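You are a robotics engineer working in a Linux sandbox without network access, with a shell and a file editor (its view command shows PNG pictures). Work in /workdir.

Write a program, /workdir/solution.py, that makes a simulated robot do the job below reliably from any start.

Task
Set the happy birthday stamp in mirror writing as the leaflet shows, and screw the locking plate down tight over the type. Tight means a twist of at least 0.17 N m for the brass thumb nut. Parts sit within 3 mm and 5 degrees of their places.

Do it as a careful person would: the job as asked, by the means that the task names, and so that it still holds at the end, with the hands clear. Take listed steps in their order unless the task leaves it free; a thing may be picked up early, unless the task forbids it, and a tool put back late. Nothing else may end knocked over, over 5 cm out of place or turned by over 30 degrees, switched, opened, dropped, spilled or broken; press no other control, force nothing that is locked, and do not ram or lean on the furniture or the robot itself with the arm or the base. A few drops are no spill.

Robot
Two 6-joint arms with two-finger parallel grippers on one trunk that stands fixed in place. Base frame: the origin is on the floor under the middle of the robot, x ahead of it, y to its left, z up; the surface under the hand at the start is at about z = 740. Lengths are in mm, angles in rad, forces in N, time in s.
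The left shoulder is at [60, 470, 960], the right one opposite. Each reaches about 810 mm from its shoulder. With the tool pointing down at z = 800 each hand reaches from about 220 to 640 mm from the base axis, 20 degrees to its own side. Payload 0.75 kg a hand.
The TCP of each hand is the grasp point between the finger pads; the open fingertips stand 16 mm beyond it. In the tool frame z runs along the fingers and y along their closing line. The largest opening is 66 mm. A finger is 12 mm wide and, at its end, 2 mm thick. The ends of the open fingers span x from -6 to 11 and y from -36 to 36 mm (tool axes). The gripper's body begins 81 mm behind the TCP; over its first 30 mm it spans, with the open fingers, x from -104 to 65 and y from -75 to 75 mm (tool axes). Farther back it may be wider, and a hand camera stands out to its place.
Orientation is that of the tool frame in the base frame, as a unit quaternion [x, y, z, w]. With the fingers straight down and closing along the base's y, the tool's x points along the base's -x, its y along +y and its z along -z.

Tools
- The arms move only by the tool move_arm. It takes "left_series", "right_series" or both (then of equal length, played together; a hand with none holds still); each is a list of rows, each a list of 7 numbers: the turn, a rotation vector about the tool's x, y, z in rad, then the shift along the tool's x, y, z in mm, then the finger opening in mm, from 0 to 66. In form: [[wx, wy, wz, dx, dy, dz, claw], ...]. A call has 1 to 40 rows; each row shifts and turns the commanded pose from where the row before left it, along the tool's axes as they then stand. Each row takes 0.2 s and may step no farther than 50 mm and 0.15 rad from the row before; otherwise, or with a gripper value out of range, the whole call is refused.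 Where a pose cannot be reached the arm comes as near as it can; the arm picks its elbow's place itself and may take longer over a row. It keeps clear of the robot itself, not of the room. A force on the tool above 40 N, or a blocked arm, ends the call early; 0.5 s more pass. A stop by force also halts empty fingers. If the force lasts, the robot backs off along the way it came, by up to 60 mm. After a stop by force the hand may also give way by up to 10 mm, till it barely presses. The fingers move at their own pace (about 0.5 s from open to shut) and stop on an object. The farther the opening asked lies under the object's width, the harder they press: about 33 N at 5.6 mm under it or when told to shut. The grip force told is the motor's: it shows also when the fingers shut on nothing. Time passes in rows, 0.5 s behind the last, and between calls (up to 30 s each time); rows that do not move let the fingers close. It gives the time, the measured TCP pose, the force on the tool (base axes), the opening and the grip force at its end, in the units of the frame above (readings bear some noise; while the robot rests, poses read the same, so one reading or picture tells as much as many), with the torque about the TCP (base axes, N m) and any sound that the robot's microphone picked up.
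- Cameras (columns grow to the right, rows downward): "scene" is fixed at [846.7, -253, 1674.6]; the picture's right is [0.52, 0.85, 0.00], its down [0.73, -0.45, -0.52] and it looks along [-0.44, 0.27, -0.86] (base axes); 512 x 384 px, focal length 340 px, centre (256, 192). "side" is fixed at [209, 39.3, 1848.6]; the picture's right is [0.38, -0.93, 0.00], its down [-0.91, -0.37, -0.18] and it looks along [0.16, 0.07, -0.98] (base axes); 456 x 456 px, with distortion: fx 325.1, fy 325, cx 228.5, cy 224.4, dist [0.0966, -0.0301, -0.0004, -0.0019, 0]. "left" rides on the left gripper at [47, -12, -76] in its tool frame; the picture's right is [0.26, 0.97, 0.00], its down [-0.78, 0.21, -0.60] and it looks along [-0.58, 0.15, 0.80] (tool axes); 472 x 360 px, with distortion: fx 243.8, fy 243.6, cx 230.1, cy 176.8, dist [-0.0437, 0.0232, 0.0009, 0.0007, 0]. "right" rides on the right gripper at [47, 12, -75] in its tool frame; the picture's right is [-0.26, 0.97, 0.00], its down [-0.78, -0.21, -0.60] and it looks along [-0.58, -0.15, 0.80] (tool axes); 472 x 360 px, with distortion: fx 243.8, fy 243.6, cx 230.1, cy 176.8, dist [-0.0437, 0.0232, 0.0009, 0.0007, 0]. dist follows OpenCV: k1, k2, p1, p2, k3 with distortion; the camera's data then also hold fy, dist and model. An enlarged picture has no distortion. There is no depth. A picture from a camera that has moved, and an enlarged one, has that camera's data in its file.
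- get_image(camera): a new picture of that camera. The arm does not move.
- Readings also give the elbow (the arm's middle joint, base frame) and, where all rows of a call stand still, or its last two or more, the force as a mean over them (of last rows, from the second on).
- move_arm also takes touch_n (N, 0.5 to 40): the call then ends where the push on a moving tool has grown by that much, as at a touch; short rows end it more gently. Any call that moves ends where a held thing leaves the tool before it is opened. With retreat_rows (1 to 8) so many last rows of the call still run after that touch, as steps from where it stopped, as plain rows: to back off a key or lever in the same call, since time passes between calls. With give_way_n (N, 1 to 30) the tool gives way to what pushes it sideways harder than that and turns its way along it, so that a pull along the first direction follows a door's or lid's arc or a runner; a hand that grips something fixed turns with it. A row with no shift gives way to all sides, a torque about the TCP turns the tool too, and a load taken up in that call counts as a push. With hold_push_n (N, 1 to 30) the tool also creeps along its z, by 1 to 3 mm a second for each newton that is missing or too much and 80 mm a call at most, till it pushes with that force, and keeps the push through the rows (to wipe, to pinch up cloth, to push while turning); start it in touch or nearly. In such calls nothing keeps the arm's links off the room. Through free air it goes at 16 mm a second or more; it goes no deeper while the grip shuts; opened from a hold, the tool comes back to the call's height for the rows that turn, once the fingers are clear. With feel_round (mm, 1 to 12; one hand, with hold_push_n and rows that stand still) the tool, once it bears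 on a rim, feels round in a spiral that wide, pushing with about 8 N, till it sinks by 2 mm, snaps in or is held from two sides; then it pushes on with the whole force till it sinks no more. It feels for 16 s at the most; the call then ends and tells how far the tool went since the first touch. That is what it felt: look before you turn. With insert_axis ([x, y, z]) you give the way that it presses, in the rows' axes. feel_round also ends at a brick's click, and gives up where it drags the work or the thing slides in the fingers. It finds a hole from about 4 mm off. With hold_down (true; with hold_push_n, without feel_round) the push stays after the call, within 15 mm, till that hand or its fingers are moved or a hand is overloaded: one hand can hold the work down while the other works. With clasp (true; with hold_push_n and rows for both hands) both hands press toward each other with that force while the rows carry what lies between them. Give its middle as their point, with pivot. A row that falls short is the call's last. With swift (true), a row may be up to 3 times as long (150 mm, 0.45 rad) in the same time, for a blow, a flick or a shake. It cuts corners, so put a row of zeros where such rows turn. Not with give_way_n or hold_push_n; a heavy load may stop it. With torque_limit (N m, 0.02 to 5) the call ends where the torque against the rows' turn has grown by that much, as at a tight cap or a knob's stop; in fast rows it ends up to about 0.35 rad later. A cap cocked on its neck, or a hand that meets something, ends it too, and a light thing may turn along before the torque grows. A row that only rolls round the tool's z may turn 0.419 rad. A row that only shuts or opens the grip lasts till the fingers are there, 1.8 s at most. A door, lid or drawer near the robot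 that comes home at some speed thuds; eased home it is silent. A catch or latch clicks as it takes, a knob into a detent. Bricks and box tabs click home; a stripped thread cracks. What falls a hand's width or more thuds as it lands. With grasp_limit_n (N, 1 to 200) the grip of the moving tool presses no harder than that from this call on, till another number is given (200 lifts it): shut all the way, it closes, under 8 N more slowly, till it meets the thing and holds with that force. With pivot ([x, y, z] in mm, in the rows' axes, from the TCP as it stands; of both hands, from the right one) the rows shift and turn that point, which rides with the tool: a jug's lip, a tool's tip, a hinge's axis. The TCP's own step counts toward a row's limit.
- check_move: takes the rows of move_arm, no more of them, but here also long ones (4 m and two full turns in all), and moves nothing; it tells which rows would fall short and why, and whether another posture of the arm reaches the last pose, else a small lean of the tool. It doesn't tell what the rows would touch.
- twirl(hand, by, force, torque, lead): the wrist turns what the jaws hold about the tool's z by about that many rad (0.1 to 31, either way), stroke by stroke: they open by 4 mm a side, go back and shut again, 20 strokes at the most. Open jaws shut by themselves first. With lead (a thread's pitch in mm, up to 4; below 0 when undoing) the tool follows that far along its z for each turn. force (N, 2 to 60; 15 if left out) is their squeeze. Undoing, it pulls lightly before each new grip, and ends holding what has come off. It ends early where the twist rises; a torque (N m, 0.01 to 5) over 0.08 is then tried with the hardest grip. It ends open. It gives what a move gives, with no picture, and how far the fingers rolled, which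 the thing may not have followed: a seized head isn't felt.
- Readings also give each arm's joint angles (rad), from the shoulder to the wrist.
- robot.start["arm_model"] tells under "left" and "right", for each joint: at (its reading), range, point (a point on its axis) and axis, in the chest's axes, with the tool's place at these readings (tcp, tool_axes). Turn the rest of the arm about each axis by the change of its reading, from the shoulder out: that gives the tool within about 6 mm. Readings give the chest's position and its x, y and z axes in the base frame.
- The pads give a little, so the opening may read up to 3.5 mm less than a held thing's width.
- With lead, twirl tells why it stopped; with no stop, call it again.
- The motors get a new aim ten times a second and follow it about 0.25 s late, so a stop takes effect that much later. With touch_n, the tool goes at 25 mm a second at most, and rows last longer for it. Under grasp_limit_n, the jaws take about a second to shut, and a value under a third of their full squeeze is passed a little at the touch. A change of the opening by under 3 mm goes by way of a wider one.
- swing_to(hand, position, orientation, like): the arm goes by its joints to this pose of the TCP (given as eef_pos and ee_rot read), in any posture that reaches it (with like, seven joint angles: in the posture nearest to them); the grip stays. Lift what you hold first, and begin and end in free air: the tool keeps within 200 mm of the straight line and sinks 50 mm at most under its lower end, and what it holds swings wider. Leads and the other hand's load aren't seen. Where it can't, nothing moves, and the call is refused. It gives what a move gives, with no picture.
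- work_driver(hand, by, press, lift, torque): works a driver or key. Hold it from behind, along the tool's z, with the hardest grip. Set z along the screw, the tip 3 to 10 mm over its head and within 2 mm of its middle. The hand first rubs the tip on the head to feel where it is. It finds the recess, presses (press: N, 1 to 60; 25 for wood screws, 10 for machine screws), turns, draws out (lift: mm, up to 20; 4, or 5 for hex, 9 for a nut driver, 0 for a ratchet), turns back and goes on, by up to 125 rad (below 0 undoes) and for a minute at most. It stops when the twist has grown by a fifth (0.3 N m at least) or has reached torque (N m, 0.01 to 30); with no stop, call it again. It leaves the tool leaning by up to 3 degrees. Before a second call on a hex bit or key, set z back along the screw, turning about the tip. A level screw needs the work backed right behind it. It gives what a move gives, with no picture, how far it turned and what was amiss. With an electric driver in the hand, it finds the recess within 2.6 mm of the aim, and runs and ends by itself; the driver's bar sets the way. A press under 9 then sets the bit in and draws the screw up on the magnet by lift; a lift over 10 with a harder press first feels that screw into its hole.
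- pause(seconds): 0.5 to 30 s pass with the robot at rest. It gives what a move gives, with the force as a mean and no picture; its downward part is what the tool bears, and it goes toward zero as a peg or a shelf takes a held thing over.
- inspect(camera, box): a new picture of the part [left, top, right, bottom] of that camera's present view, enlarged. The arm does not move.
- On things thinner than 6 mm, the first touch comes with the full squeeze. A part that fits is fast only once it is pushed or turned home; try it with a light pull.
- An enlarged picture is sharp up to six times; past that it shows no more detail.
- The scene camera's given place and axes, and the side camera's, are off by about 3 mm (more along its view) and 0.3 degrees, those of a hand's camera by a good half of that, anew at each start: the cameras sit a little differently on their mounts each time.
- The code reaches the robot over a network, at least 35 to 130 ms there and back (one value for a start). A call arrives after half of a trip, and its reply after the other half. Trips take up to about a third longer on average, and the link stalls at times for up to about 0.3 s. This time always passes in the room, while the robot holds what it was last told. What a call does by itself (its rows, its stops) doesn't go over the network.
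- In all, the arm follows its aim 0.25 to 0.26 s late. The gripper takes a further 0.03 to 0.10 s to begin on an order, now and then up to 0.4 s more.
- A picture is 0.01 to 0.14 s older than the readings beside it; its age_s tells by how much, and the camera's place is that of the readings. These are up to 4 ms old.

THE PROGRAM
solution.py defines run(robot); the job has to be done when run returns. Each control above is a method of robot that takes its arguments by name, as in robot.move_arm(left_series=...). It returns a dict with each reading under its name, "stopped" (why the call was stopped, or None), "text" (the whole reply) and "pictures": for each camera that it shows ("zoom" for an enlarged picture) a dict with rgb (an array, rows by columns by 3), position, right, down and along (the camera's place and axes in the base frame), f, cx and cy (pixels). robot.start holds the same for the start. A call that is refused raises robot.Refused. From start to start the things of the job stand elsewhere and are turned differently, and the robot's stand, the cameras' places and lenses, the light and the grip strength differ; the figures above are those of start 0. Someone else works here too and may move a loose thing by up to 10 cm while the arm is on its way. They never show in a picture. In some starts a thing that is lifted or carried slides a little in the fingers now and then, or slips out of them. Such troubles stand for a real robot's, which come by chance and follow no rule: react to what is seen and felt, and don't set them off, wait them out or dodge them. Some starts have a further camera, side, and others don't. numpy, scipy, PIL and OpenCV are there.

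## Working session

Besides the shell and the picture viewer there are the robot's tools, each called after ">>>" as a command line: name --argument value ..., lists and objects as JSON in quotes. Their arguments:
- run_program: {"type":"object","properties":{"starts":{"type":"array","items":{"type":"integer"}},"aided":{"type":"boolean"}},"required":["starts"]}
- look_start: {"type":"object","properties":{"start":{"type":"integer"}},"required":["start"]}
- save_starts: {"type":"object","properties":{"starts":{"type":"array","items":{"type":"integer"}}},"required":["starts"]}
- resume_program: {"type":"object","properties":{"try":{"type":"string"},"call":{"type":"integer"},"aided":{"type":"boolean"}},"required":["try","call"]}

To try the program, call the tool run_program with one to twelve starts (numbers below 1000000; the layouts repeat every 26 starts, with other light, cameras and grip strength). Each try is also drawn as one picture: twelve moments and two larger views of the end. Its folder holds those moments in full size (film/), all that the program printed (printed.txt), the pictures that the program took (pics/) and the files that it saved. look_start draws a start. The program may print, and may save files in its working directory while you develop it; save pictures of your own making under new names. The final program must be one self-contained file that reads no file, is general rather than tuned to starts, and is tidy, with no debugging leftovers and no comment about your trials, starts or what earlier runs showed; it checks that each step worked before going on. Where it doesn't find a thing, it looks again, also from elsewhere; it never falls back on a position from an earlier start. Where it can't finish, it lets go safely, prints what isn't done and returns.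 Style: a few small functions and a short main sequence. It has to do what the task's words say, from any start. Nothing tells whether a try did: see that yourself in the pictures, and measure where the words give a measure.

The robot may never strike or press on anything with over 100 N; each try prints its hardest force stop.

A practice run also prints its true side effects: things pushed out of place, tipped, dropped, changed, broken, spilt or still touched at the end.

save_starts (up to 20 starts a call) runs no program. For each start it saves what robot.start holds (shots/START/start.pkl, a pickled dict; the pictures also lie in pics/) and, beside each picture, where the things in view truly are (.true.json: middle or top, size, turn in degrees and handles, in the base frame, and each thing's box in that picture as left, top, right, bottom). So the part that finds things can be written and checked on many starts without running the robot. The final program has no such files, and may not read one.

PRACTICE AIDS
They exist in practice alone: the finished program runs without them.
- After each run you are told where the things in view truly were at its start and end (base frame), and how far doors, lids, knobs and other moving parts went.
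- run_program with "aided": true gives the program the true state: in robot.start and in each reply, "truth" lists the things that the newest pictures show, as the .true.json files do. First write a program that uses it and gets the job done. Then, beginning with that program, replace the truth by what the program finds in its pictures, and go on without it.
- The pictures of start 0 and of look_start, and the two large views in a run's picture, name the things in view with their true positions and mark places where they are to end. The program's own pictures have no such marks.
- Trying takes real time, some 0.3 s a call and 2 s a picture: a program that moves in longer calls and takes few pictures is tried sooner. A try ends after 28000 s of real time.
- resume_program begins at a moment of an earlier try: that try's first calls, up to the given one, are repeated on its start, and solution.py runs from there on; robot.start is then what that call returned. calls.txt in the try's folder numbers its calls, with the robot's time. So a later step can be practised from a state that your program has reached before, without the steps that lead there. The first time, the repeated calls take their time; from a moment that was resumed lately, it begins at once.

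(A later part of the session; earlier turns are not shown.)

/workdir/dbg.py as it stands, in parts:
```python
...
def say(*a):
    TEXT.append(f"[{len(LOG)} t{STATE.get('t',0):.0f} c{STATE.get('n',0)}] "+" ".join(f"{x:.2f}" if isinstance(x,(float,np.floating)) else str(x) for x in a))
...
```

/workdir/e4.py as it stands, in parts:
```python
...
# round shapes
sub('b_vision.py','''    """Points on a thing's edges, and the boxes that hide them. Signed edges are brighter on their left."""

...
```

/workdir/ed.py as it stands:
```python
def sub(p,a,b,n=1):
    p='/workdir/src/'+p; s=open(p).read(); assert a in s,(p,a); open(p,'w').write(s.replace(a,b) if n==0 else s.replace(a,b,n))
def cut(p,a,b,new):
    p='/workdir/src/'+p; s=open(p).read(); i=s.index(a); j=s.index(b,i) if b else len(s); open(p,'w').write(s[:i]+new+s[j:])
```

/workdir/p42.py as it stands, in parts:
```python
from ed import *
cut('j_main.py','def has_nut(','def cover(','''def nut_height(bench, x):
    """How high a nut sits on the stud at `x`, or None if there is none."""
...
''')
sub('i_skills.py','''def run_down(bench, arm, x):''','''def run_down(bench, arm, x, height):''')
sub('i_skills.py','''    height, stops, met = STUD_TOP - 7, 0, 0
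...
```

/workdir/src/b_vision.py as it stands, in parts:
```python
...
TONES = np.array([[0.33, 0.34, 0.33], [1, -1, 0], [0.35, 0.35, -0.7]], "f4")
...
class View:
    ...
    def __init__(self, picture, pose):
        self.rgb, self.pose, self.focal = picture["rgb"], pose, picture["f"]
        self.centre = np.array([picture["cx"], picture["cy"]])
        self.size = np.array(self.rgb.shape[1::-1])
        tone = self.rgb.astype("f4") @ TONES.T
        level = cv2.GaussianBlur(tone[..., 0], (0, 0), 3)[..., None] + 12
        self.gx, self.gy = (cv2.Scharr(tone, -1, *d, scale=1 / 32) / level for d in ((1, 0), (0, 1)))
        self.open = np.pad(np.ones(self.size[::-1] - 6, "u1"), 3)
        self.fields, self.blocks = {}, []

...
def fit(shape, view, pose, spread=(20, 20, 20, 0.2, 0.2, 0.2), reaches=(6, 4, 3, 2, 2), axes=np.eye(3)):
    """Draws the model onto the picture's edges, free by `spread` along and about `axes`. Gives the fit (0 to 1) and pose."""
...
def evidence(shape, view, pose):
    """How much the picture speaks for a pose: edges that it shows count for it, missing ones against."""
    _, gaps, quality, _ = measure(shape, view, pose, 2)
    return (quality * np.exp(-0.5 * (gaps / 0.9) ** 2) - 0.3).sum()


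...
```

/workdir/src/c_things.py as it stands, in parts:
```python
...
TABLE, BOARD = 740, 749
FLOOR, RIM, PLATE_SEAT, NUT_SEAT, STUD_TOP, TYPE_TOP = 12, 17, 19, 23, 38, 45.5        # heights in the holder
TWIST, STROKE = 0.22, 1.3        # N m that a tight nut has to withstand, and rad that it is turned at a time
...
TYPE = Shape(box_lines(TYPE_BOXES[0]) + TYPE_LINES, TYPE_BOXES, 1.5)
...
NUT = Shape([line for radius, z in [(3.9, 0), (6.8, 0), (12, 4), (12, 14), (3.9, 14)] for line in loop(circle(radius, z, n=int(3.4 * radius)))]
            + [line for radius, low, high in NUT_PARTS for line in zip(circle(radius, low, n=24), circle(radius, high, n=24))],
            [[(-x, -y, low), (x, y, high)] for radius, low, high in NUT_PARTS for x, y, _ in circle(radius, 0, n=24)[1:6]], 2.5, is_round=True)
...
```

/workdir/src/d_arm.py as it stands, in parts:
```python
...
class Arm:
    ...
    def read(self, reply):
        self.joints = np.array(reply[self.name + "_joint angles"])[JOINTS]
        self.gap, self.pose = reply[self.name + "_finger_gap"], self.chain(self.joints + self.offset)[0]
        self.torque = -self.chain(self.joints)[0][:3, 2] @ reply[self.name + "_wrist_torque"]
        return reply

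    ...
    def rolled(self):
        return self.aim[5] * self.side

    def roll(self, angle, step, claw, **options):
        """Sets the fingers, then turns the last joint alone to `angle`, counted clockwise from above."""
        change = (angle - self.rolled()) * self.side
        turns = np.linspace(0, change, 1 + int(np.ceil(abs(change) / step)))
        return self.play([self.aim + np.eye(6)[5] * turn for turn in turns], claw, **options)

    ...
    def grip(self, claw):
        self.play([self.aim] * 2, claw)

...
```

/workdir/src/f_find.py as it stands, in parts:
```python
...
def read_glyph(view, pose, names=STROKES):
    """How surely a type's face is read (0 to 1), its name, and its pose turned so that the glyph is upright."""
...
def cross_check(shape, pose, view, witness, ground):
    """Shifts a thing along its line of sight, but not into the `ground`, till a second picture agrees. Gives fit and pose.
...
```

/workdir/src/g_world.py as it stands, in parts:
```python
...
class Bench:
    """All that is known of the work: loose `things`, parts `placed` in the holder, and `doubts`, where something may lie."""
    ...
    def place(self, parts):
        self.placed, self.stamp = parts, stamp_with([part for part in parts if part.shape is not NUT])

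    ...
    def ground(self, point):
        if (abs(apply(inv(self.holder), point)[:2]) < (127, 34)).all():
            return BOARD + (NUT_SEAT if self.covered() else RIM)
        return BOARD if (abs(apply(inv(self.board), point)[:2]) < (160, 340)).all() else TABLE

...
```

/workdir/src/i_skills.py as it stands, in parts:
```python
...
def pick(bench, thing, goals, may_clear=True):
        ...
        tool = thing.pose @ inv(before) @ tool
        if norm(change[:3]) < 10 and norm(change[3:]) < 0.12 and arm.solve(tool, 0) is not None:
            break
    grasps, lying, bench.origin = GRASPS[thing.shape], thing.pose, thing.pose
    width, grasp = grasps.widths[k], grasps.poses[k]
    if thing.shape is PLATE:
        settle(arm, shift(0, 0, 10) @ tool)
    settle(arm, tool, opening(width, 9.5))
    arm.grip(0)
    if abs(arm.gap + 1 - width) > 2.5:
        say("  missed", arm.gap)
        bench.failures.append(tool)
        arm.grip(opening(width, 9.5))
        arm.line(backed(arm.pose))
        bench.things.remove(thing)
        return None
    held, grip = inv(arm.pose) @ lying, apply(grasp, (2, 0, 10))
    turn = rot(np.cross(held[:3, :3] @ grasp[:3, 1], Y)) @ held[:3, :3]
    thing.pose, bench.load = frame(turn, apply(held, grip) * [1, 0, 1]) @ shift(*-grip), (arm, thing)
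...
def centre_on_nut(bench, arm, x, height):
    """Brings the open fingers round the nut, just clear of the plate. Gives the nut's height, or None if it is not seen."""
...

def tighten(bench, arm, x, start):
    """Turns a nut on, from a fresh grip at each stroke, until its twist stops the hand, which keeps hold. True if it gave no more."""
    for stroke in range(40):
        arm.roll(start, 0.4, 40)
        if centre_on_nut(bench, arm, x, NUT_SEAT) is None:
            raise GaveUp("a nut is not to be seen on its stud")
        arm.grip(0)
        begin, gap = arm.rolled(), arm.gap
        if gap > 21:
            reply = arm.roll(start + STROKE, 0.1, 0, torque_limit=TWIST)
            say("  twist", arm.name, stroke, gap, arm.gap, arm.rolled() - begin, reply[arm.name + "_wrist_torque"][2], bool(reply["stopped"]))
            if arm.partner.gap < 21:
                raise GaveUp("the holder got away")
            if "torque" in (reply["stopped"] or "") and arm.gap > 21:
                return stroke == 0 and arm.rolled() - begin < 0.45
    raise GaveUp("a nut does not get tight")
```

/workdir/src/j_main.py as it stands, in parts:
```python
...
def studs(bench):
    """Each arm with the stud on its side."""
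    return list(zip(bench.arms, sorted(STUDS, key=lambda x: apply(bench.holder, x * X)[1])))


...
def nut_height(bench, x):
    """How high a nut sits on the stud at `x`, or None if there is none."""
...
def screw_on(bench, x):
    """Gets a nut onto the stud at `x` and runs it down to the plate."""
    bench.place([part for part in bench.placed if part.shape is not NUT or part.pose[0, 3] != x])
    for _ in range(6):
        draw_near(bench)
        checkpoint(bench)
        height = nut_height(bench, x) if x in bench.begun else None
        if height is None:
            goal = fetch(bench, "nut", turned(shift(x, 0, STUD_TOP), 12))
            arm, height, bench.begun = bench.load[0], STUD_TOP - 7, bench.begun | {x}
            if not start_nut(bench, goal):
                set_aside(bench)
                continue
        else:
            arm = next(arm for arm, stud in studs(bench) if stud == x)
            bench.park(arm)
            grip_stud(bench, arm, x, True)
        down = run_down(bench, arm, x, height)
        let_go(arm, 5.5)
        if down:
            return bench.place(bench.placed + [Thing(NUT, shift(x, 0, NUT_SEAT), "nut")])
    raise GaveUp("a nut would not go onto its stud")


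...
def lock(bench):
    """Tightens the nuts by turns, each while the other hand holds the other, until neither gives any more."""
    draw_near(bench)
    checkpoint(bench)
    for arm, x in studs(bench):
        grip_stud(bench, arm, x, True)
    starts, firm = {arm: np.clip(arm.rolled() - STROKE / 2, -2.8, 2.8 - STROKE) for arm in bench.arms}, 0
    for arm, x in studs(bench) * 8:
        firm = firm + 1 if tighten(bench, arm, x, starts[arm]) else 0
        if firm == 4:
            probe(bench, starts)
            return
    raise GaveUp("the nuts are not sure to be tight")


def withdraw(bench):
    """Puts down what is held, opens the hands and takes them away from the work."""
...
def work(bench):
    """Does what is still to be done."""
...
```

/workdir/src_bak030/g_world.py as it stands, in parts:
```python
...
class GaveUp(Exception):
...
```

```bash
cd /workdir && cat src/g_world.py src/h_plan.py
```

```text
# ---------------------------------------------------------------- what lies where

class Thing:
    def __init__(self, shape, pose, name=None):
        self.shape, self.pose, self.name, self.score, self.tries = shape, pose, name, 0, 0

    def middle(self):
        return apply(self.pose, self.shape.middle)

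    def corners(self):
        return apply(self.pose, self.shape.corners)


class Relief:
    """The height of what stands on the table, on a 1 mm grid: as it is, and widened by 2, 6 and 20 mm."""

    def __init__(self, solids):
        height = np.full((1600, 1100), TABLE, "i2")
        for corners in sorted(solids, key=lambda corners: corners[:, 2].max()):
            hull = cv2.convexHull(np.round((corners[:, :2] + [0, 800]) * 8).astype("i4"))
            cv2.fillConvexPoly(height, hull, round(corners[:, 2].max()), shift=3)
        self.maps = [cv2.dilate(height, np.ones((2 * margin + 1,) * 2)) for margin in (0, 2, 5, 20)]

    def depth(self, points, margin):
        """How deep the deepest of the points is in it."""
        column, row = np.moveaxis(np.clip(points[..., :2] + [0.5, 800.5], 0, [1099, 1599]).astype(int), -1, 0)
        return (self.maps[margin][row, column] - points[..., 2]).max(-1)


class Bench:
    """All that is known of the work: loose `things`, parts `placed` in the holder, and `doubts`, where something may lie."""

    def __init__(self, robot):
        self.robot, self.arms = robot, [Arm(robot, name) for name in ("right", "left")]
        self.arms[1].partner, self.arms[0].partner = self.arms
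        self.things, self.placed, self.doubts, self.failures = [], [], [], []
        self.load, self.stamp, self.known, self.begun = None, HOLDER, 0, set()
        self.holder = self.board = self.leaflet = self.battens = self.lost = self.origin = None

    def place(self, parts):
        self.placed, self.stamp = parts, stamp_with([part for part in parts if part.shape is not NUT])

    def count(self):
        """How many of the types and nuts are accounted for."""
        return min(sum(thing.shape is not PLATE for thing in self.things + self.placed), len(POCKETS) + len(STUDS))

    def covered(self):
        return any(part.shape is PLATE for part in self.placed)

    def ground(self, point):
        if (abs(apply(inv(self.holder), point)[:2]) < (127, 34)).all():
            return BOARD + (NUT_SEAT if self.covered() else RIM)
        return BOARD if (abs(apply(inv(self.board), point)[:2]) < (160, 340)).all() else TABLE

    def relief(self, without=None):
        solids = [corners_of([(0, -700, 0), (190, 700, 850)]), apply(self.board, WORK_BOARD.corners)]
        solids += [apply(self.leaflet, corners_of([(x, -215, 0), (x + 9, 215, 0)])) for x in range(0, 297, 9)]
        solids += [apply(self.battens, corners_of([(x - 6, -44, -8), (x + 6, 44, 0)])) for x in (-90, 90)]
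        for thing in [Thing(self.stamp, self.holder)] + [t for t in self.things if t is not without]:
            solids += list(thing.corners().reshape(-1, 8, 3))
        return Relief(solids)

    def park(self, but=None):
        for arm in self.arms:
            if arm is not but and not arm.parked:
                self.fly(arm, arm.home())
                arm.parked = True

    def travel(self, arm, pose, claw=None):
        """Takes a hand to a pose in free air; the other arm goes home first."""
        self.park(arm)
        self.fly(arm, pose, claw)

    def fly(self, arm, pose, claw=None):
        """Moves an arm by its joints, lifted over all that is in the way."""
        relief, points, clearance = self.relief(), hand_points(np.array([22.0]), 22)[0], 18
        if self.load and self.load[0] is arm:
            shape = self.load[1].shape
            points = np.r_[points, apply(self.load[1].pose, np.r_[shape.points, shape.corners])]
            clearance = 35 if shape is PLATE else clearance
        end = arm.solutions(pose[None])[0][0]
        path = np.linspace(arm.joints, end, 2 + int(abs(end - arm.joints).max() / 0.08))
        for joints in path:
            for _ in range(4):
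                hand = apply(arm.chain(joints + arm.offset)[0], points)
                lack = max(relief.depth(hand, 3) + clearance, BOARD + 45 - hand[:, 2].min())
                joints[1] -= max(lack, 0) / norm(hand[0, :2] - arm.shoulder[:2])
        arm.follow([*path, end], claw)

    def look_at(self, arm, point, zoom):
        """A hand's picture, in which the holder and what is in it block the sight."""
        view = arm.look(point, zoom)
        view.blocks = [(self.holder, self.stamp.boxes)]
        return view

    def update(self, thing, view, score, pose):
        score += view.focal / norm(pose[:3, 3] - view.pose[:3, 3]) / 10
        if thing.shape is TYPE:
            sure, name, turned = read_glyph(view, pose)
            if sure > 0.62 and abs(turned[:3, 0] @ pose[:3, 0]) > 0.5:
                thing.name, thing.pose, thing.score = name, turned, score
                return
            if thing.name and pose[:3, 0] @ thing.pose[:3, 0] < 0:
                pose = pose @ spin(Z * np.pi)
        if score > thing.score:
            thing.pose, thing.score = pose, score

    def is_solid(self, view, shape, pose):
        """False for what only seems to lie on the holder: an upended or faceless type, a thing sunk in it or one that it shows through."""
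        middle, (holder, boxes) = apply(pose, shape.middle), view.blocks[0]
        if self.ground(middle) <= BOARD or shape is TYPE and read_glyph(view, pose)[0] > 0.62:
            return True
        if shape is TYPE and not -0.55 < pose[2, 2] < 0.9:
            return False
        core = apply(inv(holder) @ pose, shape.middle + np.outer((-0.25, 0, 0.25), np.ptp(shape.corners, axis=0) * Z))
        if ((boxes[:, None, 0] - 3.5 < core) & (core < boxes[:, None, 1] + 3.5)).all(-1).any():
            return False
        k, pixels, along, _ = self.stamp.seen(view, holder)
        outline = cv2.convexHull(view.project(middle + 0.75 * (apply(pose, shape.corners) - middle)).astype("f4"))
        behind = [i for i, pixel in enumerate(pixels) if cv2.pointPolygonTest(outline, tuple(pixel), False) > 0]
        return len(behind) < 3 or nearest_edges(view, pixels[behind], along[behind], 1.5, self.stamp.signed[k[behind]])[2].mean() < 0.4

    def enter(self, view, pixel, witness=None):
        """Enters the type or nut near a pixel, if there is one, and masks it. An unclear one needs a `witness` picture."""
        point = view.on_level(pixel, BOARD + 10)
        sight = view.pose[:3, 3] - point
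        if apply(inv(self.board), point)[0] < -215 or sight[2] < 0.45 * norm(sight) or not view.clear(pixel[None])[0]:
            return False
        found = [(score, pose, shape) for score, pose, shape in identify(view, pixel, self.ground(point))[:6] if score > 0.25]
        if witness:
            found = [(*cross_check(shape, pose, view, witness, self.ground), shape) for _, pose, shape in found]
            say("  witness", *[f"{s:.2f} {'N' if h is NUT else 'T'}{np.degrees(np.arccos(p[2, 2])):.0f}" for s, p, h in found if s], point.round())
        found = [(score, pose, shape) for score, pose, shape in found if score > (0.4 if witness else 0.3) and self.is_solid(view, shape, pose)]
        if not found:
            return False
        score, pose, shape = best(found)
        middle = apply(pose, shape.middle)
        if any(norm(middle - apply(self.holder, part.middle())) < 12 for part in self.placed):
            return False
        clear = score > 0.42 and self.ground(middle) <= BOARD or shape is TYPE and read_glyph(view, pose)[0] > 0.62
        if witness or clear and not leans(pose):
            near = [t for t in self.things if t.shape is shape and norm((t.middle() - middle)[:2]) < 13]
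            if not near:
                near = [Thing(shape, pose, "nut" if shape is NUT else None)]
                self.things += near
            self.update(near[0], view, score, pose)
        else:
            self.doubts.append(middle)
        view.cover(shape, pose, 1.2)
        return True

    def observe(self, view):
        """Enters the types and nuts that a picture shows beside the large things."""
        scale, tried = view.focal / norm(view.on_level(view.size / 2, BOARD) - view.pose[:3, 3]), []
        for _ in range(2):
            clear = view.open.copy()
            for shape, pose in [(self.stamp, self.holder), (LEAFLET, self.leaflet @ shift(12, 0, 0)), (PLATE, self.battens)]:
                view.hide(apply(pose, shape.corners * [1.03, 1.1 if shape is not LEAFLET else 1, 1]))
            spots = [spot for spot in view.spots(min(scale, 3))[:12] if all(norm(spot - other) > 3 * scale for other in tried)]
            view.open, tried = clear, tried + spots
            if not sum(self.enter(view, spot) for spot in spots):
                break
        note("observe", view, [(t.shape, t.pose) for t in self.things])

    def view_from_above(self, point, distance, zoom, yaw=0.0, slant=0, aside=0):
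        """A picture of a place by the nearer hand, or None if neither gets there."""
        for arm in sorted(self.arms, key=lambda arm: norm(arm.shoulder - point)):
            pose = arm.vantage(point - rot(Z * yaw) @ Y * aside * arm.side, distance, yaw, slant)
            if pose is not None:
                self.travel(arm, pose, None if self.load else 10 if aside else 66)
                return self.look_at(arm, point, zoom)
        return None

    def visit(self, point, yaw=0.0):
        view = self.view_from_above(point, 300, 2.4, yaw)
        if view:
            self.observe(view)

    def examine(self, points, yaw=0.0):
        """Looks from two sides for what lies at some places near each other."""
        views = [self.view_from_above(np.mean(points, 0), 230, 2.2, yaw, 0, aside) for aside in (0, 105)]
        if all(views):
            for view in views:
                view.blocks = []
                holder = fit(self.stamp, view, self.holder, (2, 2, 1, 0.008, 0.008, 0.02), (4, 3, 2, 2))[1]
                view.blocks = [(holder, self.stamp.boxes)]
                for part in self.placed:
                    if part.shape is not PLATE:
                        view.cover(part.shape, holder @ part.pose, 0.5)
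            for point in points:
                self.enter(views[0], views[0].project(point), views[1])
            for view in views:
                note("examine", view, [(t.shape, t.pose) for t in self.things])

    def comb(self, pose, height):
        """Looks for a part that lies on or against the holder or the plate."""
        for x in (-64, 64):
            places = itertools.product(range(x - 56, x + 57, 28), (-42, -14, 14, 42), [height])
            self.examine(apply(pose, list(places)), heading(pose) % np.pi - np.pi / 2)

    def clear_doubts(self, yaw=0.0):
        examined = []
        while self.doubts:
            point = self.doubts.pop()
            if all(norm((point - other)[:2]) > 14 for other in examined + [thing.middle() for thing in self.things]):
                examined.append(point)
                say("doubt", point.round())
                self.examine([point], yaw)

    def look_round(self, done):
        """Looks at more and more places, from where a part was last seen outward, until `done()`."""
        lost = np.r_[self.lost[:2], BOARD + 15]
        tiles = sorted(self.tiles(), key=lambda tile: norm(tile - lost))
        looks = [(self.visit, point) for point in [lost] + tiles] + [(self.visit, tile + (45, 60, 0), 1.2) for tile in tiles]
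        soon = len(looks) if self.count() >= self.known else 1 if self.ground(lost) > BOARD else 6
        looks.insert(soon, (self.comb, self.holder, RIM + 5))
        looks.insert(max(soon, 8), (self.comb, self.battens, 10))
        for k, (look, *place) in enumerate(looks):
            self.clear_doubts(1.2 * (k > len(tiles) + 3))
            if done():
                return
            say("look round", look.__name__)
            look(*place)

    def locate(self, shape, guess, name):
        """Looks from several sides for the holder or the plate, which is no longer where it was."""
        for yaw, span in ((0, 40), (1.2, 180), (-1.2, 180)):
            view = self.view_from_above(np.r_[guess[:2, 3], BOARD + 15], 320, 1.2, yaw)
            if view:
                view.blocks, heights = (view.blocks, (8, 0, PLATE_SEAT, 44)) if shape is PLATE else ([], (0,))
                yaws = np.degrees(heading(guess)) + np.arange(-span, span, 2.5)
                score, seen = best(anywhere(shape, view, np.r_[guess[:2, 3], BOARD + up], yaws, 130) for up in heights)
                note("locate", view, [(shape, seen)], score)
                say("locate", name, score, deg(seen))
                if score > 0.4:
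                    return fit(shape, view, seen, (6, 6, 6, 0.05, 0.05, 0.05))[1]
        raise GaveUp(f"the {name} is not to be seen")

    def tiles(self):
        """Places that cover the table, in an order that is quick to go through."""
        return [apply(self.board, (x, side * y, 15)) for side in (-1, 1) for i, y in enumerate((410, 245, 80))
                for x in (-145, -25, 95, 215)[::(-1) ** i]]


# ---------------------------------------------------------------- grasps and plans

HOVER, PLATE_HOVER = 42, 64
FINGER_POINTS = np.array([(x, side, side * k, 16 - up, 2 + 0.29 * min(up, 64)) for up in np.r_[0:30:2.5, 30:96:8]
                          for x in np.linspace(-4 - 0.16 * up, 7.5 + 0.27 * up, 4) for side in (1, -1) for k in (0, 0.5, 1)])
BODY_POINTS = np.array([(x, y, z) for x in np.linspace(-104, 65, 14) for y in np.linspace(-75, 75, 13) for z in (-77, -125)
                        if z > -100 or abs(y) == 75 or x in (-104, 65)] + circle(45, -200, n=8))


def opening(width, play):
    return np.minimum(width + 2 * np.minimum(play, width + 1), 66)


def hand_points(widths, play):
    """Points on the hand, for each width, while the fingers open from it by `play` a side."""
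    x, side, share, z, thick = FINGER_POINTS.T
    y = side * (widths[:, None] / 2 - 0.6) + share * ((opening(widths, play) - widths)[:, None] / 2 + 0.3 + thick)
    fingers = np.stack(np.broadcast_arrays(x, y, z), -1)
    return np.concatenate([fingers, np.broadcast_to(BODY_POINTS, (len(widths), *BODY_POINTS.shape))], 1)


class Grasps:
    """Ways to hold a thing: the tool's pose on it, its width there, a cost, and a further cost for fitting it so."""

    def __init__(self, entries):
        point, closing, approach, depth, along, self.widths, self.costs, self.final = map(np.array, zip(*entries))
        self.poses = np.array([frame(np.c_[np.cross(c, a), c, a], p) @ shift(-x, 0, d - 16)
                               for p, c, a, d, x in zip(point, closing, approach, depth, along)])


def leaning(closing, degrees):
    return rot(closing * rad(degrees)) @ -Z


def tip_depth(reach, degrees):
    """How far the tips go past a point if their lower corner is to be `reach` below it."""
    return (reach - 5.75 * abs(np.sin(rad(degrees)))) / abs(np.cos(rad(degrees)))


GRASPS = {
    TYPE: Grasps([(23 * Z, c, leaning(c, a), depth, 2.2 + x, 14 + abs(c[1]), (8 - depth) / 4 + abs(x) / 10,
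                   (a / 20) ** 2 + max(0, a - 5) / 2 if c[1] and abs(a) <= 40 and depth > 4 else np.inf)
                  for c in (X, -X, Y, -Y) for a in range(-170, 181, 10) if c[0] or abs(a) <= 130 for depth in (8, 5, 2)
                  for x in ((0, -2, 2) if c[1] and abs(a) <= 30 else (0,))]
                 + [(16.6 * Z, c, rot(Z * rad(a)) @ X, depth, 2.2, 33.3, 4 - depth / 4, np.inf)
                    for c in (Z, -Z) for a in range(0, 360, 15) for depth in (5, 2)]),
    NUT: Grasps([(9 * Z, c, leaning(c, a), np.clip(tip_depth(6.5 if abs(a) < 90 else 3.5, a), 1, 7), 0.0, 24.4, 0,
                  (a / 4) ** 2 if abs(a) <= 20 else np.inf)
                 for c in np.array(circle(1, 0, n=24)) for a in np.outer((1, -1), (0, 10, 20, 30, 42, 55, 80, 125, 140, 170)).flat]),
    PLATE: Grasps([((x, 0, 2), c, leaning(c, a), tip_depth(6.3, a), 1.7, 58, 0, (x / 6) ** 2 + max(0, -a))
                   for c in (Y, -Y) for a in range(-50, 51, 5) for x in range(-30, 31, 10)]
                  + [((x, y, 2), roll @ c, roll @ leaning(c, a), tip_depth(5.5, a), 1.7, 5.3, 2, np.inf)
                     for y in (27, -27) for roll in (rot(-X * np.sign(y) * rad(r)) for r in (12, 18, 24))
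                     for c in (Y, -Y) for a in range(-30, 31, 10) for x in (0, 30, -30, 55, -55)])}

SIDEWAYS = {TYPE: [rot(rad(tilt)) for tilt in (90 * Y, -90 * Y, 98 * X, -98 * X)], NUT: [rot(90 * rad(way)) for way in circle(1, 0, n=12)]}


def backed(tool):
    """The pose from which a tool comes in along its fingers."""
    return tool @ shift(0, 0, HOVER / tool[2, 2])


def strain(bench, relief, tools, widths, play):
    """For each arm, the cost of bringing the hand to each of the poses and opening it there: reach, lean and clearance."""
    tilt, roll = np.arccos(np.clip(-tools[:, 2, 2], -1, 1)), np.arcsin(np.clip(tools[:, 2, 1], -1, 1))
    room = np.array([np.minimum(*(arm.solutions(shift(0, 0, up) @ tools)[1] for up in (0, HOVER))) for arm in bench.arms])
    costs = np.where((room > 2) & (tilt < 1.1) & (abs(roll) < 0.45), np.maximum(25 - room, 0) ** 2 / 150, np.inf)
    k = np.flatnonzero(np.isfinite(costs).any(0))
    points = hand_points(widths[k], play) @ tools[k, :3, :3].transpose(0, 2, 1) + tools[k, None, :3, 3]
    hit, close, near = (relief.depth(points, margin) for margin in range(3))
    costs[:, k] += 30 * np.clip(hit, 0, 4) + 2 * np.clip(close + 1, 0, 1.5) + 0.4 * np.clip(near + 2.5, 0, 2.5)
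    body, back = points[:, len(FINGER_POINTS):], tools[k, None, :3, 2] * HOVER / tools[k, 2, 2, None, None]
    costs[:, k[np.maximum(relief.depth(body, 2), relief.depth(body + back, 3)) > 0]] = np.inf
    for failed in bench.failures:
        costs += 8 * (norm((tools - failed) * [60, 60, 60, 1], axis=(1, 2)) < 30)
    return costs + (tilt / 0.5) ** 2 + (roll / 0.15) ** 2


def rate(bench, relief, shape, pose, play, slack=0):
    """The cost of each grasp, for each arm, on a thing at a pose, and the tool's poses; `slack` turns these by some degrees."""
    grasps = GRASPS[shape]
    tools = pose @ grasps.poses
    tips, turn = tools[:, :3, 3] + 12 * tools[:, :3, 2], spin(Z * rad(slack))
    tools = turn @ tools
    tools[:, :3, 3] += tips - apply(turn, tips)
    return strain(bench, relief, tools, grasps.widths, play) + grasps.costs + (slack / 8) ** 2, tools


def standing(shape, turn, point):
    """A thing's pose with its middle over a point and its lowest corner at that point's height."""
    return frame(turn, point - Z * ((shape.corners - shape.middle) @ turn[2]).min()) @ shift(*-shape.middle)


def free_spots(bench, relief):
    """Free places on the board: the best for both arms, and for each of them."""
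    grid = apply(bench.board, [(x, y, 0) for x in range(-130, 131, 10) for y in range(-310, 311, 10)])
    ring = np.array(circle(14, 0) + circle(26, 10))
    grid = grid[relief.depth(grid[:, None] + ring * [0.3, 0.3, 0], 3) < 1]
    crowd = 25 * (relief.depth(grid[:, None] + ring * [1, 1, 0] + 12 * Z, 3) > 0)
    spans = np.array([norm(grid[:, :2] - arm.shoulder[:2], axis=1) for arm in bench.arms])
    spots = []
    for cost in (spans.max(0), spans.max(0), *np.maximum(spans, 440)):
        taken = sum(1000 * (norm(grid - spot, axis=1) < 45) for spot in spots)
        spots.append(grid[np.argmin(cost + crowd + taken + spans.max(0) / 20)])
    return spots


def plan(bench, thing, goals):
    """The next move that brings a thing toward one of the goals, or upright if there is none.

    Gives cost, arm, the tool's pose for taking it, the grasp's number, where to put it, and whether that is a goal.
    """
    relief, shape = bench.relief(thing), thing.shape
    lowest = min(thing.corners(), key=lambda corner: corner[2])
    drop = bench.ground(lowest) - lowest[2] if shape is not PLATE else 0
    drop *= abs(drop) < 12
    ways = [rate(bench, relief, shape, shift(0, 0, drop) @ thing.pose, 10, slack) for slack in (0, 12, -12, 24, -24)[:1 if shape is PLATE else 5]]
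    here = np.min([costs for costs, _ in ways], 0)
    stops = [(goal, rate(bench, relief, shape, goal, 5.5)[0] + GRASPS[shape].final, 0) for goal in goals]

    def cheapest(costs, stops):
        return min(((costs + there).min() + rest, i) for i, (_, there, rest) in enumerate(stops)) if stops else (0, 0)

    def waypoints():
        if shape is PLATE:
            poses = [bench.battens @ shift(x, y, 0) @ spin(Z * yaw) for x, y, yaw in
                     itertools.product((-15, 0, 15), (-17, 0, 17), (-0.33, -0.22, -0.11, 0, 0.11, 0.22, 0.33))]
            yield [pose for pose in poses if relief.depth(apply(pose, PLATE.points), 2) < 2], 13
            return
        sideways = max(SIDEWAYS[shape], key=lambda flat: flat[2] @ thing.pose[2, :3])
        for turn, enough in (np.eye(3), 16), (sideways, 60), (rot(X * np.pi), 200):
            yield [standing(shape, rot(Z * yaw) @ turn, spot) for spot in free_spots(bench, relief)
                   for yaw in rad(np.arange(0, 360, 30))], enough

    for poses, enough in waypoints():
        if stops and cheapest(here, stops)[0] < enough:
            break
        ratings = [rate(bench, relief, shape, pose, 8)[0] for pose in poses]
        stops += [(pose, costs, 8 + cheapest(costs, stops)[0]) for pose, costs in zip(poses, ratings)]
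    cost, i = cheapest(here, stops)
    arm, k = np.unravel_index(np.argmin(here + stops[i][1]), here.shape)
    tools = min(ways, key=lambda way: way[0][arm, k])[1]
    return cost, bench.arms[arm], shift(0, 0, -drop) @ tools[k], k, stops[i][0], i < len(goals)


def resting_place(bench, wanted):
    """Where to set the load down as it really sits in the fingers: the pose to bring it to, and the one it will settle in."""
    arm, load = bench.load
    relief, shape, hinge = bench.relief(), load.shape, load.pose[1, :3]
    places = [(0, wanted[:3, :3], apply(wanted, shape.middle) * [1, 1, 0] + BOARD * Z)]
    turns = [(4, wanted[:3, :3])] + [(40, turn) for turn in SIDEWAYS[shape]]
    places += [(cost, rot(Z * yaw) @ turn, spot) for spot in free_spots(bench, relief) for cost, turn in turns
               for yaw in rad(np.arange(0, 360, 30))]
    costs, poses, settled = zip(*[(cost + abs(lean) / 2, standing(shape, turn @ rot(hinge * rad(lean)), spot), standing(shape, turn, spot))
                                  for cost, turn, spot in places for lean in (0, 7, -7, 14, -14)])
    costs += strain(bench, relief, np.array(poses) @ inv(load.pose), np.full(len(poses), arm.gap + 1), 8)[bench.arms.index(arm)]
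    say("  rest", np.argmin(costs), costs.min())
    return poses[np.argmin(costs)], settled[np.argmin(costs)]
```

```bash
cd /workdir && cat lg.sh; grep -n -E "twist|stud |GAVEUP|probe" runs/040_start2/log.txt | cut -c1-110 | head -90
```

```text
#!/bin/sh
# compact log: lg.sh 029_start0
grep -v "settle\|CHECK" runs/$1/log.txt | sed -E 's/ +/ /g; s/np.float32//; s/(\.[0-9])[0-9]+/\1/g; s/\[ /[/g' | awk '
{ i=index($0,"] "); head=substr($0,1,i); rest=substr($0,i+2);
  if (rest ~ /^held/) { split(rest,a," "); pend=" held " a[2]; if (a[2]<0.5 || rest ~ /\[[^]]*[ \[]-?[2-9][0-9]*\.[0-9]/) pend=" " rest; if (ph!="") print ph; ph=head pend; next }
  if (rest ~ /^holder/) { split(rest,a," "); p=" h " a[2]; if (a[2]<0.4 || rest ~ /\[-?[3-9]\.|\[[^ ]* -?[3-9]\.|\[-?[1-9][0-9]\.|\[[^ ]* -?[1-9][0-9]\./) p=" " rest; if (ph=="") ph=head; ph=ph p; next }
  if (ph!="" && (rest ~ /^load/ || rest ~ /^nut/)) { print ph " " rest; ph=""; next }
  if (ph!="") { print ph; ph="" }
  print }' | cut -c1-170
506:[212 t1299 c639]   stud right 23.40 2.47 120
509:[212 t1306 c643]   stud left 23.50 -2.14 360
515:[214 t1322 c652]   twist right 0 23.50 23.50 1.27 0.20 False
519:[215 t1332 c659]   twist right 1 23.80 23.70 0.83 -0.16 True
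523:[216 t1340 c666]   twist left 0 23.50 23.70 0.22 -0.10 True
527:[217 t1349 c673]   twist right 0 23.50 23.80 0.30 -0.13 True
530:[218 t1357 c678]   twist left 0 23.80 23.90 1.30 0.07 False
533:[219 t1366 c683]   twist left 1 24.10 24.10 1.30 0.10 False
536:[220 t1375 c688]   twist left 2 23.50 23.50 1.30 0.11 False
539:[221 t1385 c693]   twist left 3 23.70 23.70 1.30 0.15 False
542:[222 t1396 c698]   twist left 4 23.90 23.10 1.30 0.19 False
545:[223 t1406 c703]   twist left 5 23.90 22.40 1.31 0.11 False
549:[224 t1416 c710]   twist left 6 23.50 20.60 0.66 -0.12 True
557:[226 t1435 c722]   twist left 7 23.90 22.60 1.20 -0.18 True
561:[227 t1443 c729]   twist right 0 23.50 23.40 0.26 -0.23 True
569:[229 t1458 c741]   twist left 0 23.50 23.60 0.11 -0.17 True
573:[230 t1468 c748]   twist right 0 23.60 22.30 0.79 -0.40 True
577:[231 t1477 c755]   twist left 0 23.60 19.60 0.63 -0.12 True
583:[233 t1492 c764]   twist left 1 23.70 22.70 1.28 0.10 False
587:[234 t1503 c771]   twist left 2 23.80 20.50 0.66 -0.35 True
594:[236 t1518 c781]   twist left 3 23.60 9.10 1.27 0.05 False
597:[237 t1528 c786]   twist left 4 23.60 23.60 1.31 0.16 False
601:[238 t1536 c793]   twist left 5 23.40 23.50 0.16 -0.10 True
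608:[240 t1553 c805]   twist right 0 23.80 23.80 0.79 -0.18 True
612:[241 t1562 c812]   twist left 0 23.60 22.30 0.53 -0.19 True
620:[243 t1579 c825]   twist right 0 23.70 22.70 0.52 -0.21 True
626:[245 t1594 c834]   twist left 0 23.60 11.60 1.27 -0.04 False
633:[247 t1610 c845]   twist left 1 23.40 19.40 0.74 -0.06 True
641:[249 t1626 c857]   twist left 2 23.50 20.80 0.74 -0.35 True
648:[251 t1642 c868]   twist left 3 23.20 20.10 0.73 -0.41 True
656:[253 t1656 c880]   twist left 4 23.60 23.70 0.19 -0.11 True
663:[255 t1670 c891]   twist right 0 23.70 23.70 0.42 -0.12 True
667:[256 t1682 c898]   twist left 0 23.40 21.10 1.27 -0.19 True
674:[258 t1695 c909]   twist right 0 23.80 23.30 0.03 -0.20 True
675:[258 t1695 c909] GAVEUP the holder got away
682:[260 t1733 c924]   stud right 23.70 2.70 120
704:[270 t1807 c960]   stud right 23.80 2.72 120
726:[280 t1881 c997]   stud right 25.00 2.46 120
746:[291 t1952 c1029] GAVEUP the holder is not to be seen
751:[295 t2006 c1038] GAVEUP the holder is not to be seen
757:[299 t2060 c1049] GAVEUP the holder is not to be seen
```

```bash
cd /workdir && for s in 39 27 41 30 34 45 32 33 18 62; do echo == $s; grep -E "twist|probe" runs/040_start$s/log.txt | awk '{ if ($4=="twist") printf "%s%s:%s>%s/%s%s  ", substr($5,1,1),$6,$7,$8,$9,($11=="True"?"!":""); else {print ""; print $0}}' | cut -c1-1200; done
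```

```text
== 39
r0:23.50>23.30/0.09!  l0:23.80>23.40/1.30  l1:23.60>23.60/1.30  l2:24.00>24.00/1.30  l3:23.60>23.40/0.21!  r0:23.30>23.40/0.12!  l0:23.60>23.40/0.27!  r0:23.40>23.40/0.10!  l0:23.60>23.60/0.35!  
[204 t1353 c652]   probe right [19, 14, 22, 29, 24, 29, 36]

[205 t1364 c663]   probe left [20, 27, 24, 28, 29, 31, 29]
== 27
r0:23.70>23.40/0.31!  l0:23.20>23.20/1.30  l1:24.10>23.10/1.30  l2:23.50>23.50/1.30  l3:23.80>23.40/0.68!  r0:23.90>23.30/0.36!  l0:23.30>22.60/1.30  l1:23.70>23.70/0.24!  r0:23.50>21.80/1.20!  l0:23.40>22.50/1.20!  r0:23.70>23.40/0.76!  l0:23.60>23.70/0.05!  r0:23.50>23.40/0.04!  l0:23.20>22.50/0.50!  r0:23.40>23.90/0.04!  l0:23.40>23.40/0.10!  r0:23.50>23.60/0.05!  l0:23.40>23.60/0.16!  
[231 t1505 c790]   probe right [26, 29, 30, 29, 21, 24, 19]

[232 t1516 c801]   probe left [11, 16, 20, 27, 33, 33, 28]
== 41
r0:23.70>23.70/1.30  r1:24.00>24.00/1.30  r2:23.50>23.50/1.30  r3:23.50>23.50/1.30  r4:23.80>23.50/1.30  r5:23.20>23.20/1.10!  l0:23.40>23.70/0.32!  r0:23.90>23.90/0.32!  l0:23.50>23.60/0.32!  r0:23.50>23.40/0.32!  
[227 t1567 c731]   probe right [22, 25, 25, 20, 23, 21, 19]

[228 t1579 c742]   probe left [24, 27, 20, 18, 22, 16, 20]
== 30
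r0:23.50>23.50/1.31  r1:23.70>23.60/0.15!  l0:23.60>23.60/0.11!  r0:23.80>23.60/0.13!  l0:23.60>23.60/0.15!  r0:23.80>23.50/0.14!  
[213 t1393 c695]   probe right [21, 22, 17, 26, 36, 32, 36]

[214 t1404 c706]   probe left [17, 26, 22, 28, 33, 32, 33]
== 34
r0:23.70>23.70/0.10!  l0:23.60>23.60/1.30  l1:23.80>23.80/1.30  l2:23.60>23.60/1.30  l3:23.70>23.70/0.47!  r0:23.50>24.00/0.12!  l0:23.60>23.40/0.56!  r0:23.70>23.80/0.11!  l0:24.20>23.50/0.31!  r0:23.80>23.60/0.12!  l0:24.00>23.60/0.35!  
[209 t1360 c664]   probe right [18, 17, 22, 18, 31, 33, 29]

[210 t1372 c675]   probe left [25, 29, 23, 22, 24, 21, 19]
== 45
r0:24.00>23.40/0.24!  l0:23.50>23.30/1.29  l1:23.40>23.40/1.30  l2:23.70>23.40/1.30  l3:23.10>23.10/0.92!  r0:23.70>23.40/0.26!  l0:23.20>23.20/1.19!  r0:23.90>23.50/0.26!  l0:23.20>23.20/0.09!  r0:23.90>23.40/0.27!  l0:23.50>23.40/0.14!  
[216 t1392 c713]   probe right [20, 24, 20, 16, 17, 20, 21]

[217 t1403 c724]   probe left [18, 20, 18, 17, 26, 31, 34]
== 32
r0:23.60>23.70/0.18!  l0:23.60>23.60/1.30  l1:24.00>24.00/1.30  l2:23.30>23.30/1.30  l3:23.60>23.60/0.73!  r0:23.70>23.20/0.21!  l0:23.80>23.80/0.17!  r0:23.60>23.30/0.18!  l0:23.60>23.50/0.17!  
[333 t2149 c1143]   probe right [15, 13, 16, 18, 25, 31, 35]

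[334 t2160 c1154]   probe left [18, 18, 20, 16, 18, 25, 23]
== 33
r0:23.50>23.60/0.05!  l0:23.40>23.40/1.29  l1:23.50>23.50/1.30  l2:23.70>23.70/1.20!  r0:23.90>24.00/0.03!  l0:23.50>23.50/0.20!  r0:23.40>23.40/0.03!  l0:23.50>23.50/0.26!  
[217 t1450 c689]   probe right [39, 38, 40, 37, 32, 27, 26]

[218 t1462 c700]   probe left [21, 29, 28, 27, 28, 29, 22]
== 18
r0:23.60>23.50/0.08!  l0:23.50>23.40/1.30  l1:23.80>23.80/1.30  l2:23.80>23.50/0.63!  r0:23.50>23.60/0.28!  l0:24.10>23.40/0.36!  r0:23.60>23.50/0.29!  l0:23.90>23.90/0.20!  
[249 t1620 c809]   probe right [29, 29, 24, 25, 15, 20, 18]

[250 t1632 c820]   probe left [15, 10, 15, 17, 22, 25, 23]
== 62
r0:23.50>23.40/0.08!  l0:23.70>23.70/1.30  l1:23.40>23.40/1.30  l2:23.70>23.70/1.28!  r0:23.70>23.50/0.12!  l0:23.70>23.60/0.24!  r0:23.70>23.10/0.10!  l0:23.80>23.20/0.43!  
[207 t1314 c665]   probe right [20, 24, 30, 36, 38, 43, 35]

[208 t1325 c676]   probe left [26, 26, 30, 30, 25, 25, 31]
```

```bash
cd /workdir && cat > p43.py <<'EOF'
from ed import *
sub('b_vision.py','''        tone = self.rgb.astype("f4") @ TONES.T
''','''        light = self.rgb.astype("f4")
        tone = (light + 3 * np.maximum(light - 240, 0)) @ TONES.T        # faint edges in glare count for more
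''')
sub('g_world.py','''            sure, name, turned = read_glyph(view, pose)
            if sure > 0.62 and abs(turned[:3, 0] @ pose[:3, 0]) > 0.5:
                thing.name, thing.pose, thing.score = name, turned, score
                return
''','''            sure, name, turned = read_glyph(view, pose)
            crosswise = abs(turned[:3, 0] @ pose[:3, 0]) < 0.5
            if sure > 0.62 and crosswise:
                turned = fit(TYPE, view, turned, (8, 8, 6, 0.04, 0.04, 0.1))[1]
            if sure > 0.62 and (not crosswise or evidence(TYPE, view, turned) >= evidence(TYPE, view, pose)):
                thing.name, thing.pose, thing.score = name, turned, score
                return
''')
sub('g_world.py','''            found = [(*cross_check(shape, pose, view, witness, self.ground), shape) for _, pose, shape in found]
''','''            checks = [cross_check(shape, pose, view, witness, self.ground) for _, pose, shape in found]
            found = [(both + 0.12 * (score > 0.42 and self.ground(point) <= BOARD), pose, shape)
                     for (score, _, shape), (both, pose) in zip(found, checks) if both]
''')
cut('i_skills.py','def tighten(',None,'''def regrip(bench, arm, x, start):
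    """Lets go of a nut, rolls the hand back to `start` and takes hold of the nut afresh."""
    for _ in range(3):
        arm.roll(start, 0.4, 40)
        if centre_on_nut(bench, arm, x, NUT_SEAT) is None:
            raise GaveUp("a nut is not to be seen on its stud")
        arm.grip(0)
        if arm.gap > 21.5:
            return
    raise GaveUp("a nut could not be gripped")


def tighten(bench, arm, x, starts):
    """Turns a nut on, stroke by stroke, until its twist stops the hand or wrings it off. Gives the angle; both hands keep hold."""
    angle = 0
    for _ in range(40):
        regrip(bench, arm, x, starts[arm])
        begin, gap = arm.rolled(), arm.gap
        stopped = arm.roll(starts[arm] + STROKE, 0.1, 0, torque_limit=TWIST)["stopped"]
        angle, slid = angle + arm.rolled() - begin, gap - arm.gap
        say("  twist", arm.name, _, gap, arm.gap, arm.rolled() - begin, arm.partner.gap, bool(stopped))
        resists = "torque" in (stopped or "") or slid > 2.5
        if arm.partner.gap < 21:
            regrip(bench, arm.partner, -x, starts[arm.partner])
        elif resists:
            if slid > 0.7:
                regrip(bench, arm, x, starts[arm])
            return angle
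    raise GaveUp("a nut does not get tight")
''')
sub('i_skills.py','''            arm.grip(0)
            say("  stud", arm.name, arm.gap, arm.rolled(), k)
''','''            if upright and centre_on_nut(bench, arm, x, NUT_SEAT) is None:
                raise GaveUp("a nut is not to be seen on its stud")
            arm.grip(0)
            say("  stud", arm.name, arm.gap, arm.rolled(), k)
''')
sub('j_main.py','''    for arm, x in studs(bench) * 8:
        firm = firm + 1 if tighten(bench, arm, x, starts[arm]) else 0
        if firm == 4:
''','''    for arm, x in studs(bench) * 12:
        angle = tighten(bench, arm, x, starts)
        firm = 0 if angle > STROKE + 0.1 else firm + (3 if angle < 0.45 else 2)
        if firm >= 12:
''')
sub('j_main.py','''    bench.place([part for part in bench.placed if part.shape is not NUT or part.pose[0, 3] != x])
    for _ in range(6):
''','''    others = [part for part in bench.placed if part.shape is not NUT or part.pose[0, 3] != x]
    if others != bench.placed and nut_height(bench, x):
        return
    bench.place(others)
    for _ in range(6):
''')
EOF
python p43.py && cat > main.py <<'EOF'
@dev
def run(robot):
    import traceback
    bench,reasons=Bench(robot),[]
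    while len(reasons)<3 and len(set(reasons))==len(reasons):
        try:
            work(bench)
            print("DONE")
            return
        except GaveUp as why:
            say("GAVEUP",why); print("GAVEUP",why); reasons.append(str(why))
        except Exception as why:
            say("GAVEUP",traceback.format_exc()); print(TEXT[-1][-260:]); reasons.append(str(why))
        finally:
            withdraw(bench)
EOF
./mk.sh && cat lint.py && python lint.py; cat ck.py; ls runs | tail -15
```

```text
import ast,builtins,sys
t=ast.parse(open('solution.py').read()); names=set(dir(builtins))
for n in ast.walk(t):
    if isinstance(n,(ast.FunctionDef,ast.ClassDef)): names.add(n.name)
    elif isinstance(n,ast.Name) and isinstance(n.ctx,ast.Store): names.add(n.id)
    elif isinstance(n,ast.arg): names.add(n.arg)
    elif isinstance(n,ast.alias): names.add((n.asname or n.name).split('.')[0])
    elif isinstance(n,ast.ExceptHandler) and n.name: names.add(n.name)
print('undefined',{n.id for n in ast.walk(t) if isinstance(n,ast.Name) and n.id not in names})
undefined set()
from solution import *
import glob
class R:
    class Refused(Exception): pass
def load(run,n=-1):
    P=pickle.load(open(f'runs/{run}/points.pkl','rb')); k=sorted(P)[n] if n<0 else n
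    return thaw(P[k],R(),k)
def log(run): return pickle.load(open(f'runs/{run}/data.pkl','rb'))
039_start43
039_start44
039_start5
040_start18
040_start2
040_start27
040_start30
040_start32
040_start33
040_start34
040_start39
040_start41
040_start45
040_start55
040_start62
```

```bash
cd /workdir && python - <<'EOF'
import glob,re,collections
d=collections.defaultdict(list)
for p in sorted(glob.glob('runs/*')):
    m=re.match(r'runs/(\d+)_start(\d+)',p)
    if m and int(m[1])>=30:
        try: t=open(p+'/printed.txt').read()
        except: t=''
        d[int(m[2])%26].append(f"{m[1]}:{m[2]}{'+' if 'DONE' in t else '-'}")
for k in range(26): print(k,*d[k])
EOF
du -sh runs; df -h /workdir | tail -1; nproc
```

```text
0 030:0-
1 030:1- 031:1+ 039:27- 040:27+
2 032:2- 035:2- 039:2- 040:2-
3 032:3+ 039:29+ 040:55-
4 032:4- 035:4+ 040:30+
5 035:5- 039:5+
6 032:6+ 040:32+
7 030:7- 031:7- 032:7- 035:7+ 040:33+
8 032:8- 035:8+ 040:34+
9 034:9- 035:9+
10 032:10- 039:36+ 040:62+
11 035:11- 039:37+
12 030:12- 031:12- 039:38+
13 032:13- 035:13- 039:39- 040:39+
14 032:14- 035:14- 036:14- 037:14- 038:14- 039:14+
15 030:15- 031:15+ 039:41+ 040:41+
16 035:16-
17 032:17- 039:43+
18 039:44+ 040:18+
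19 030:19- 040:45+
20
21
22
23
24
25
4.8G	runs
/dev/vda        252G  6.6G   75G   9% /
2
```

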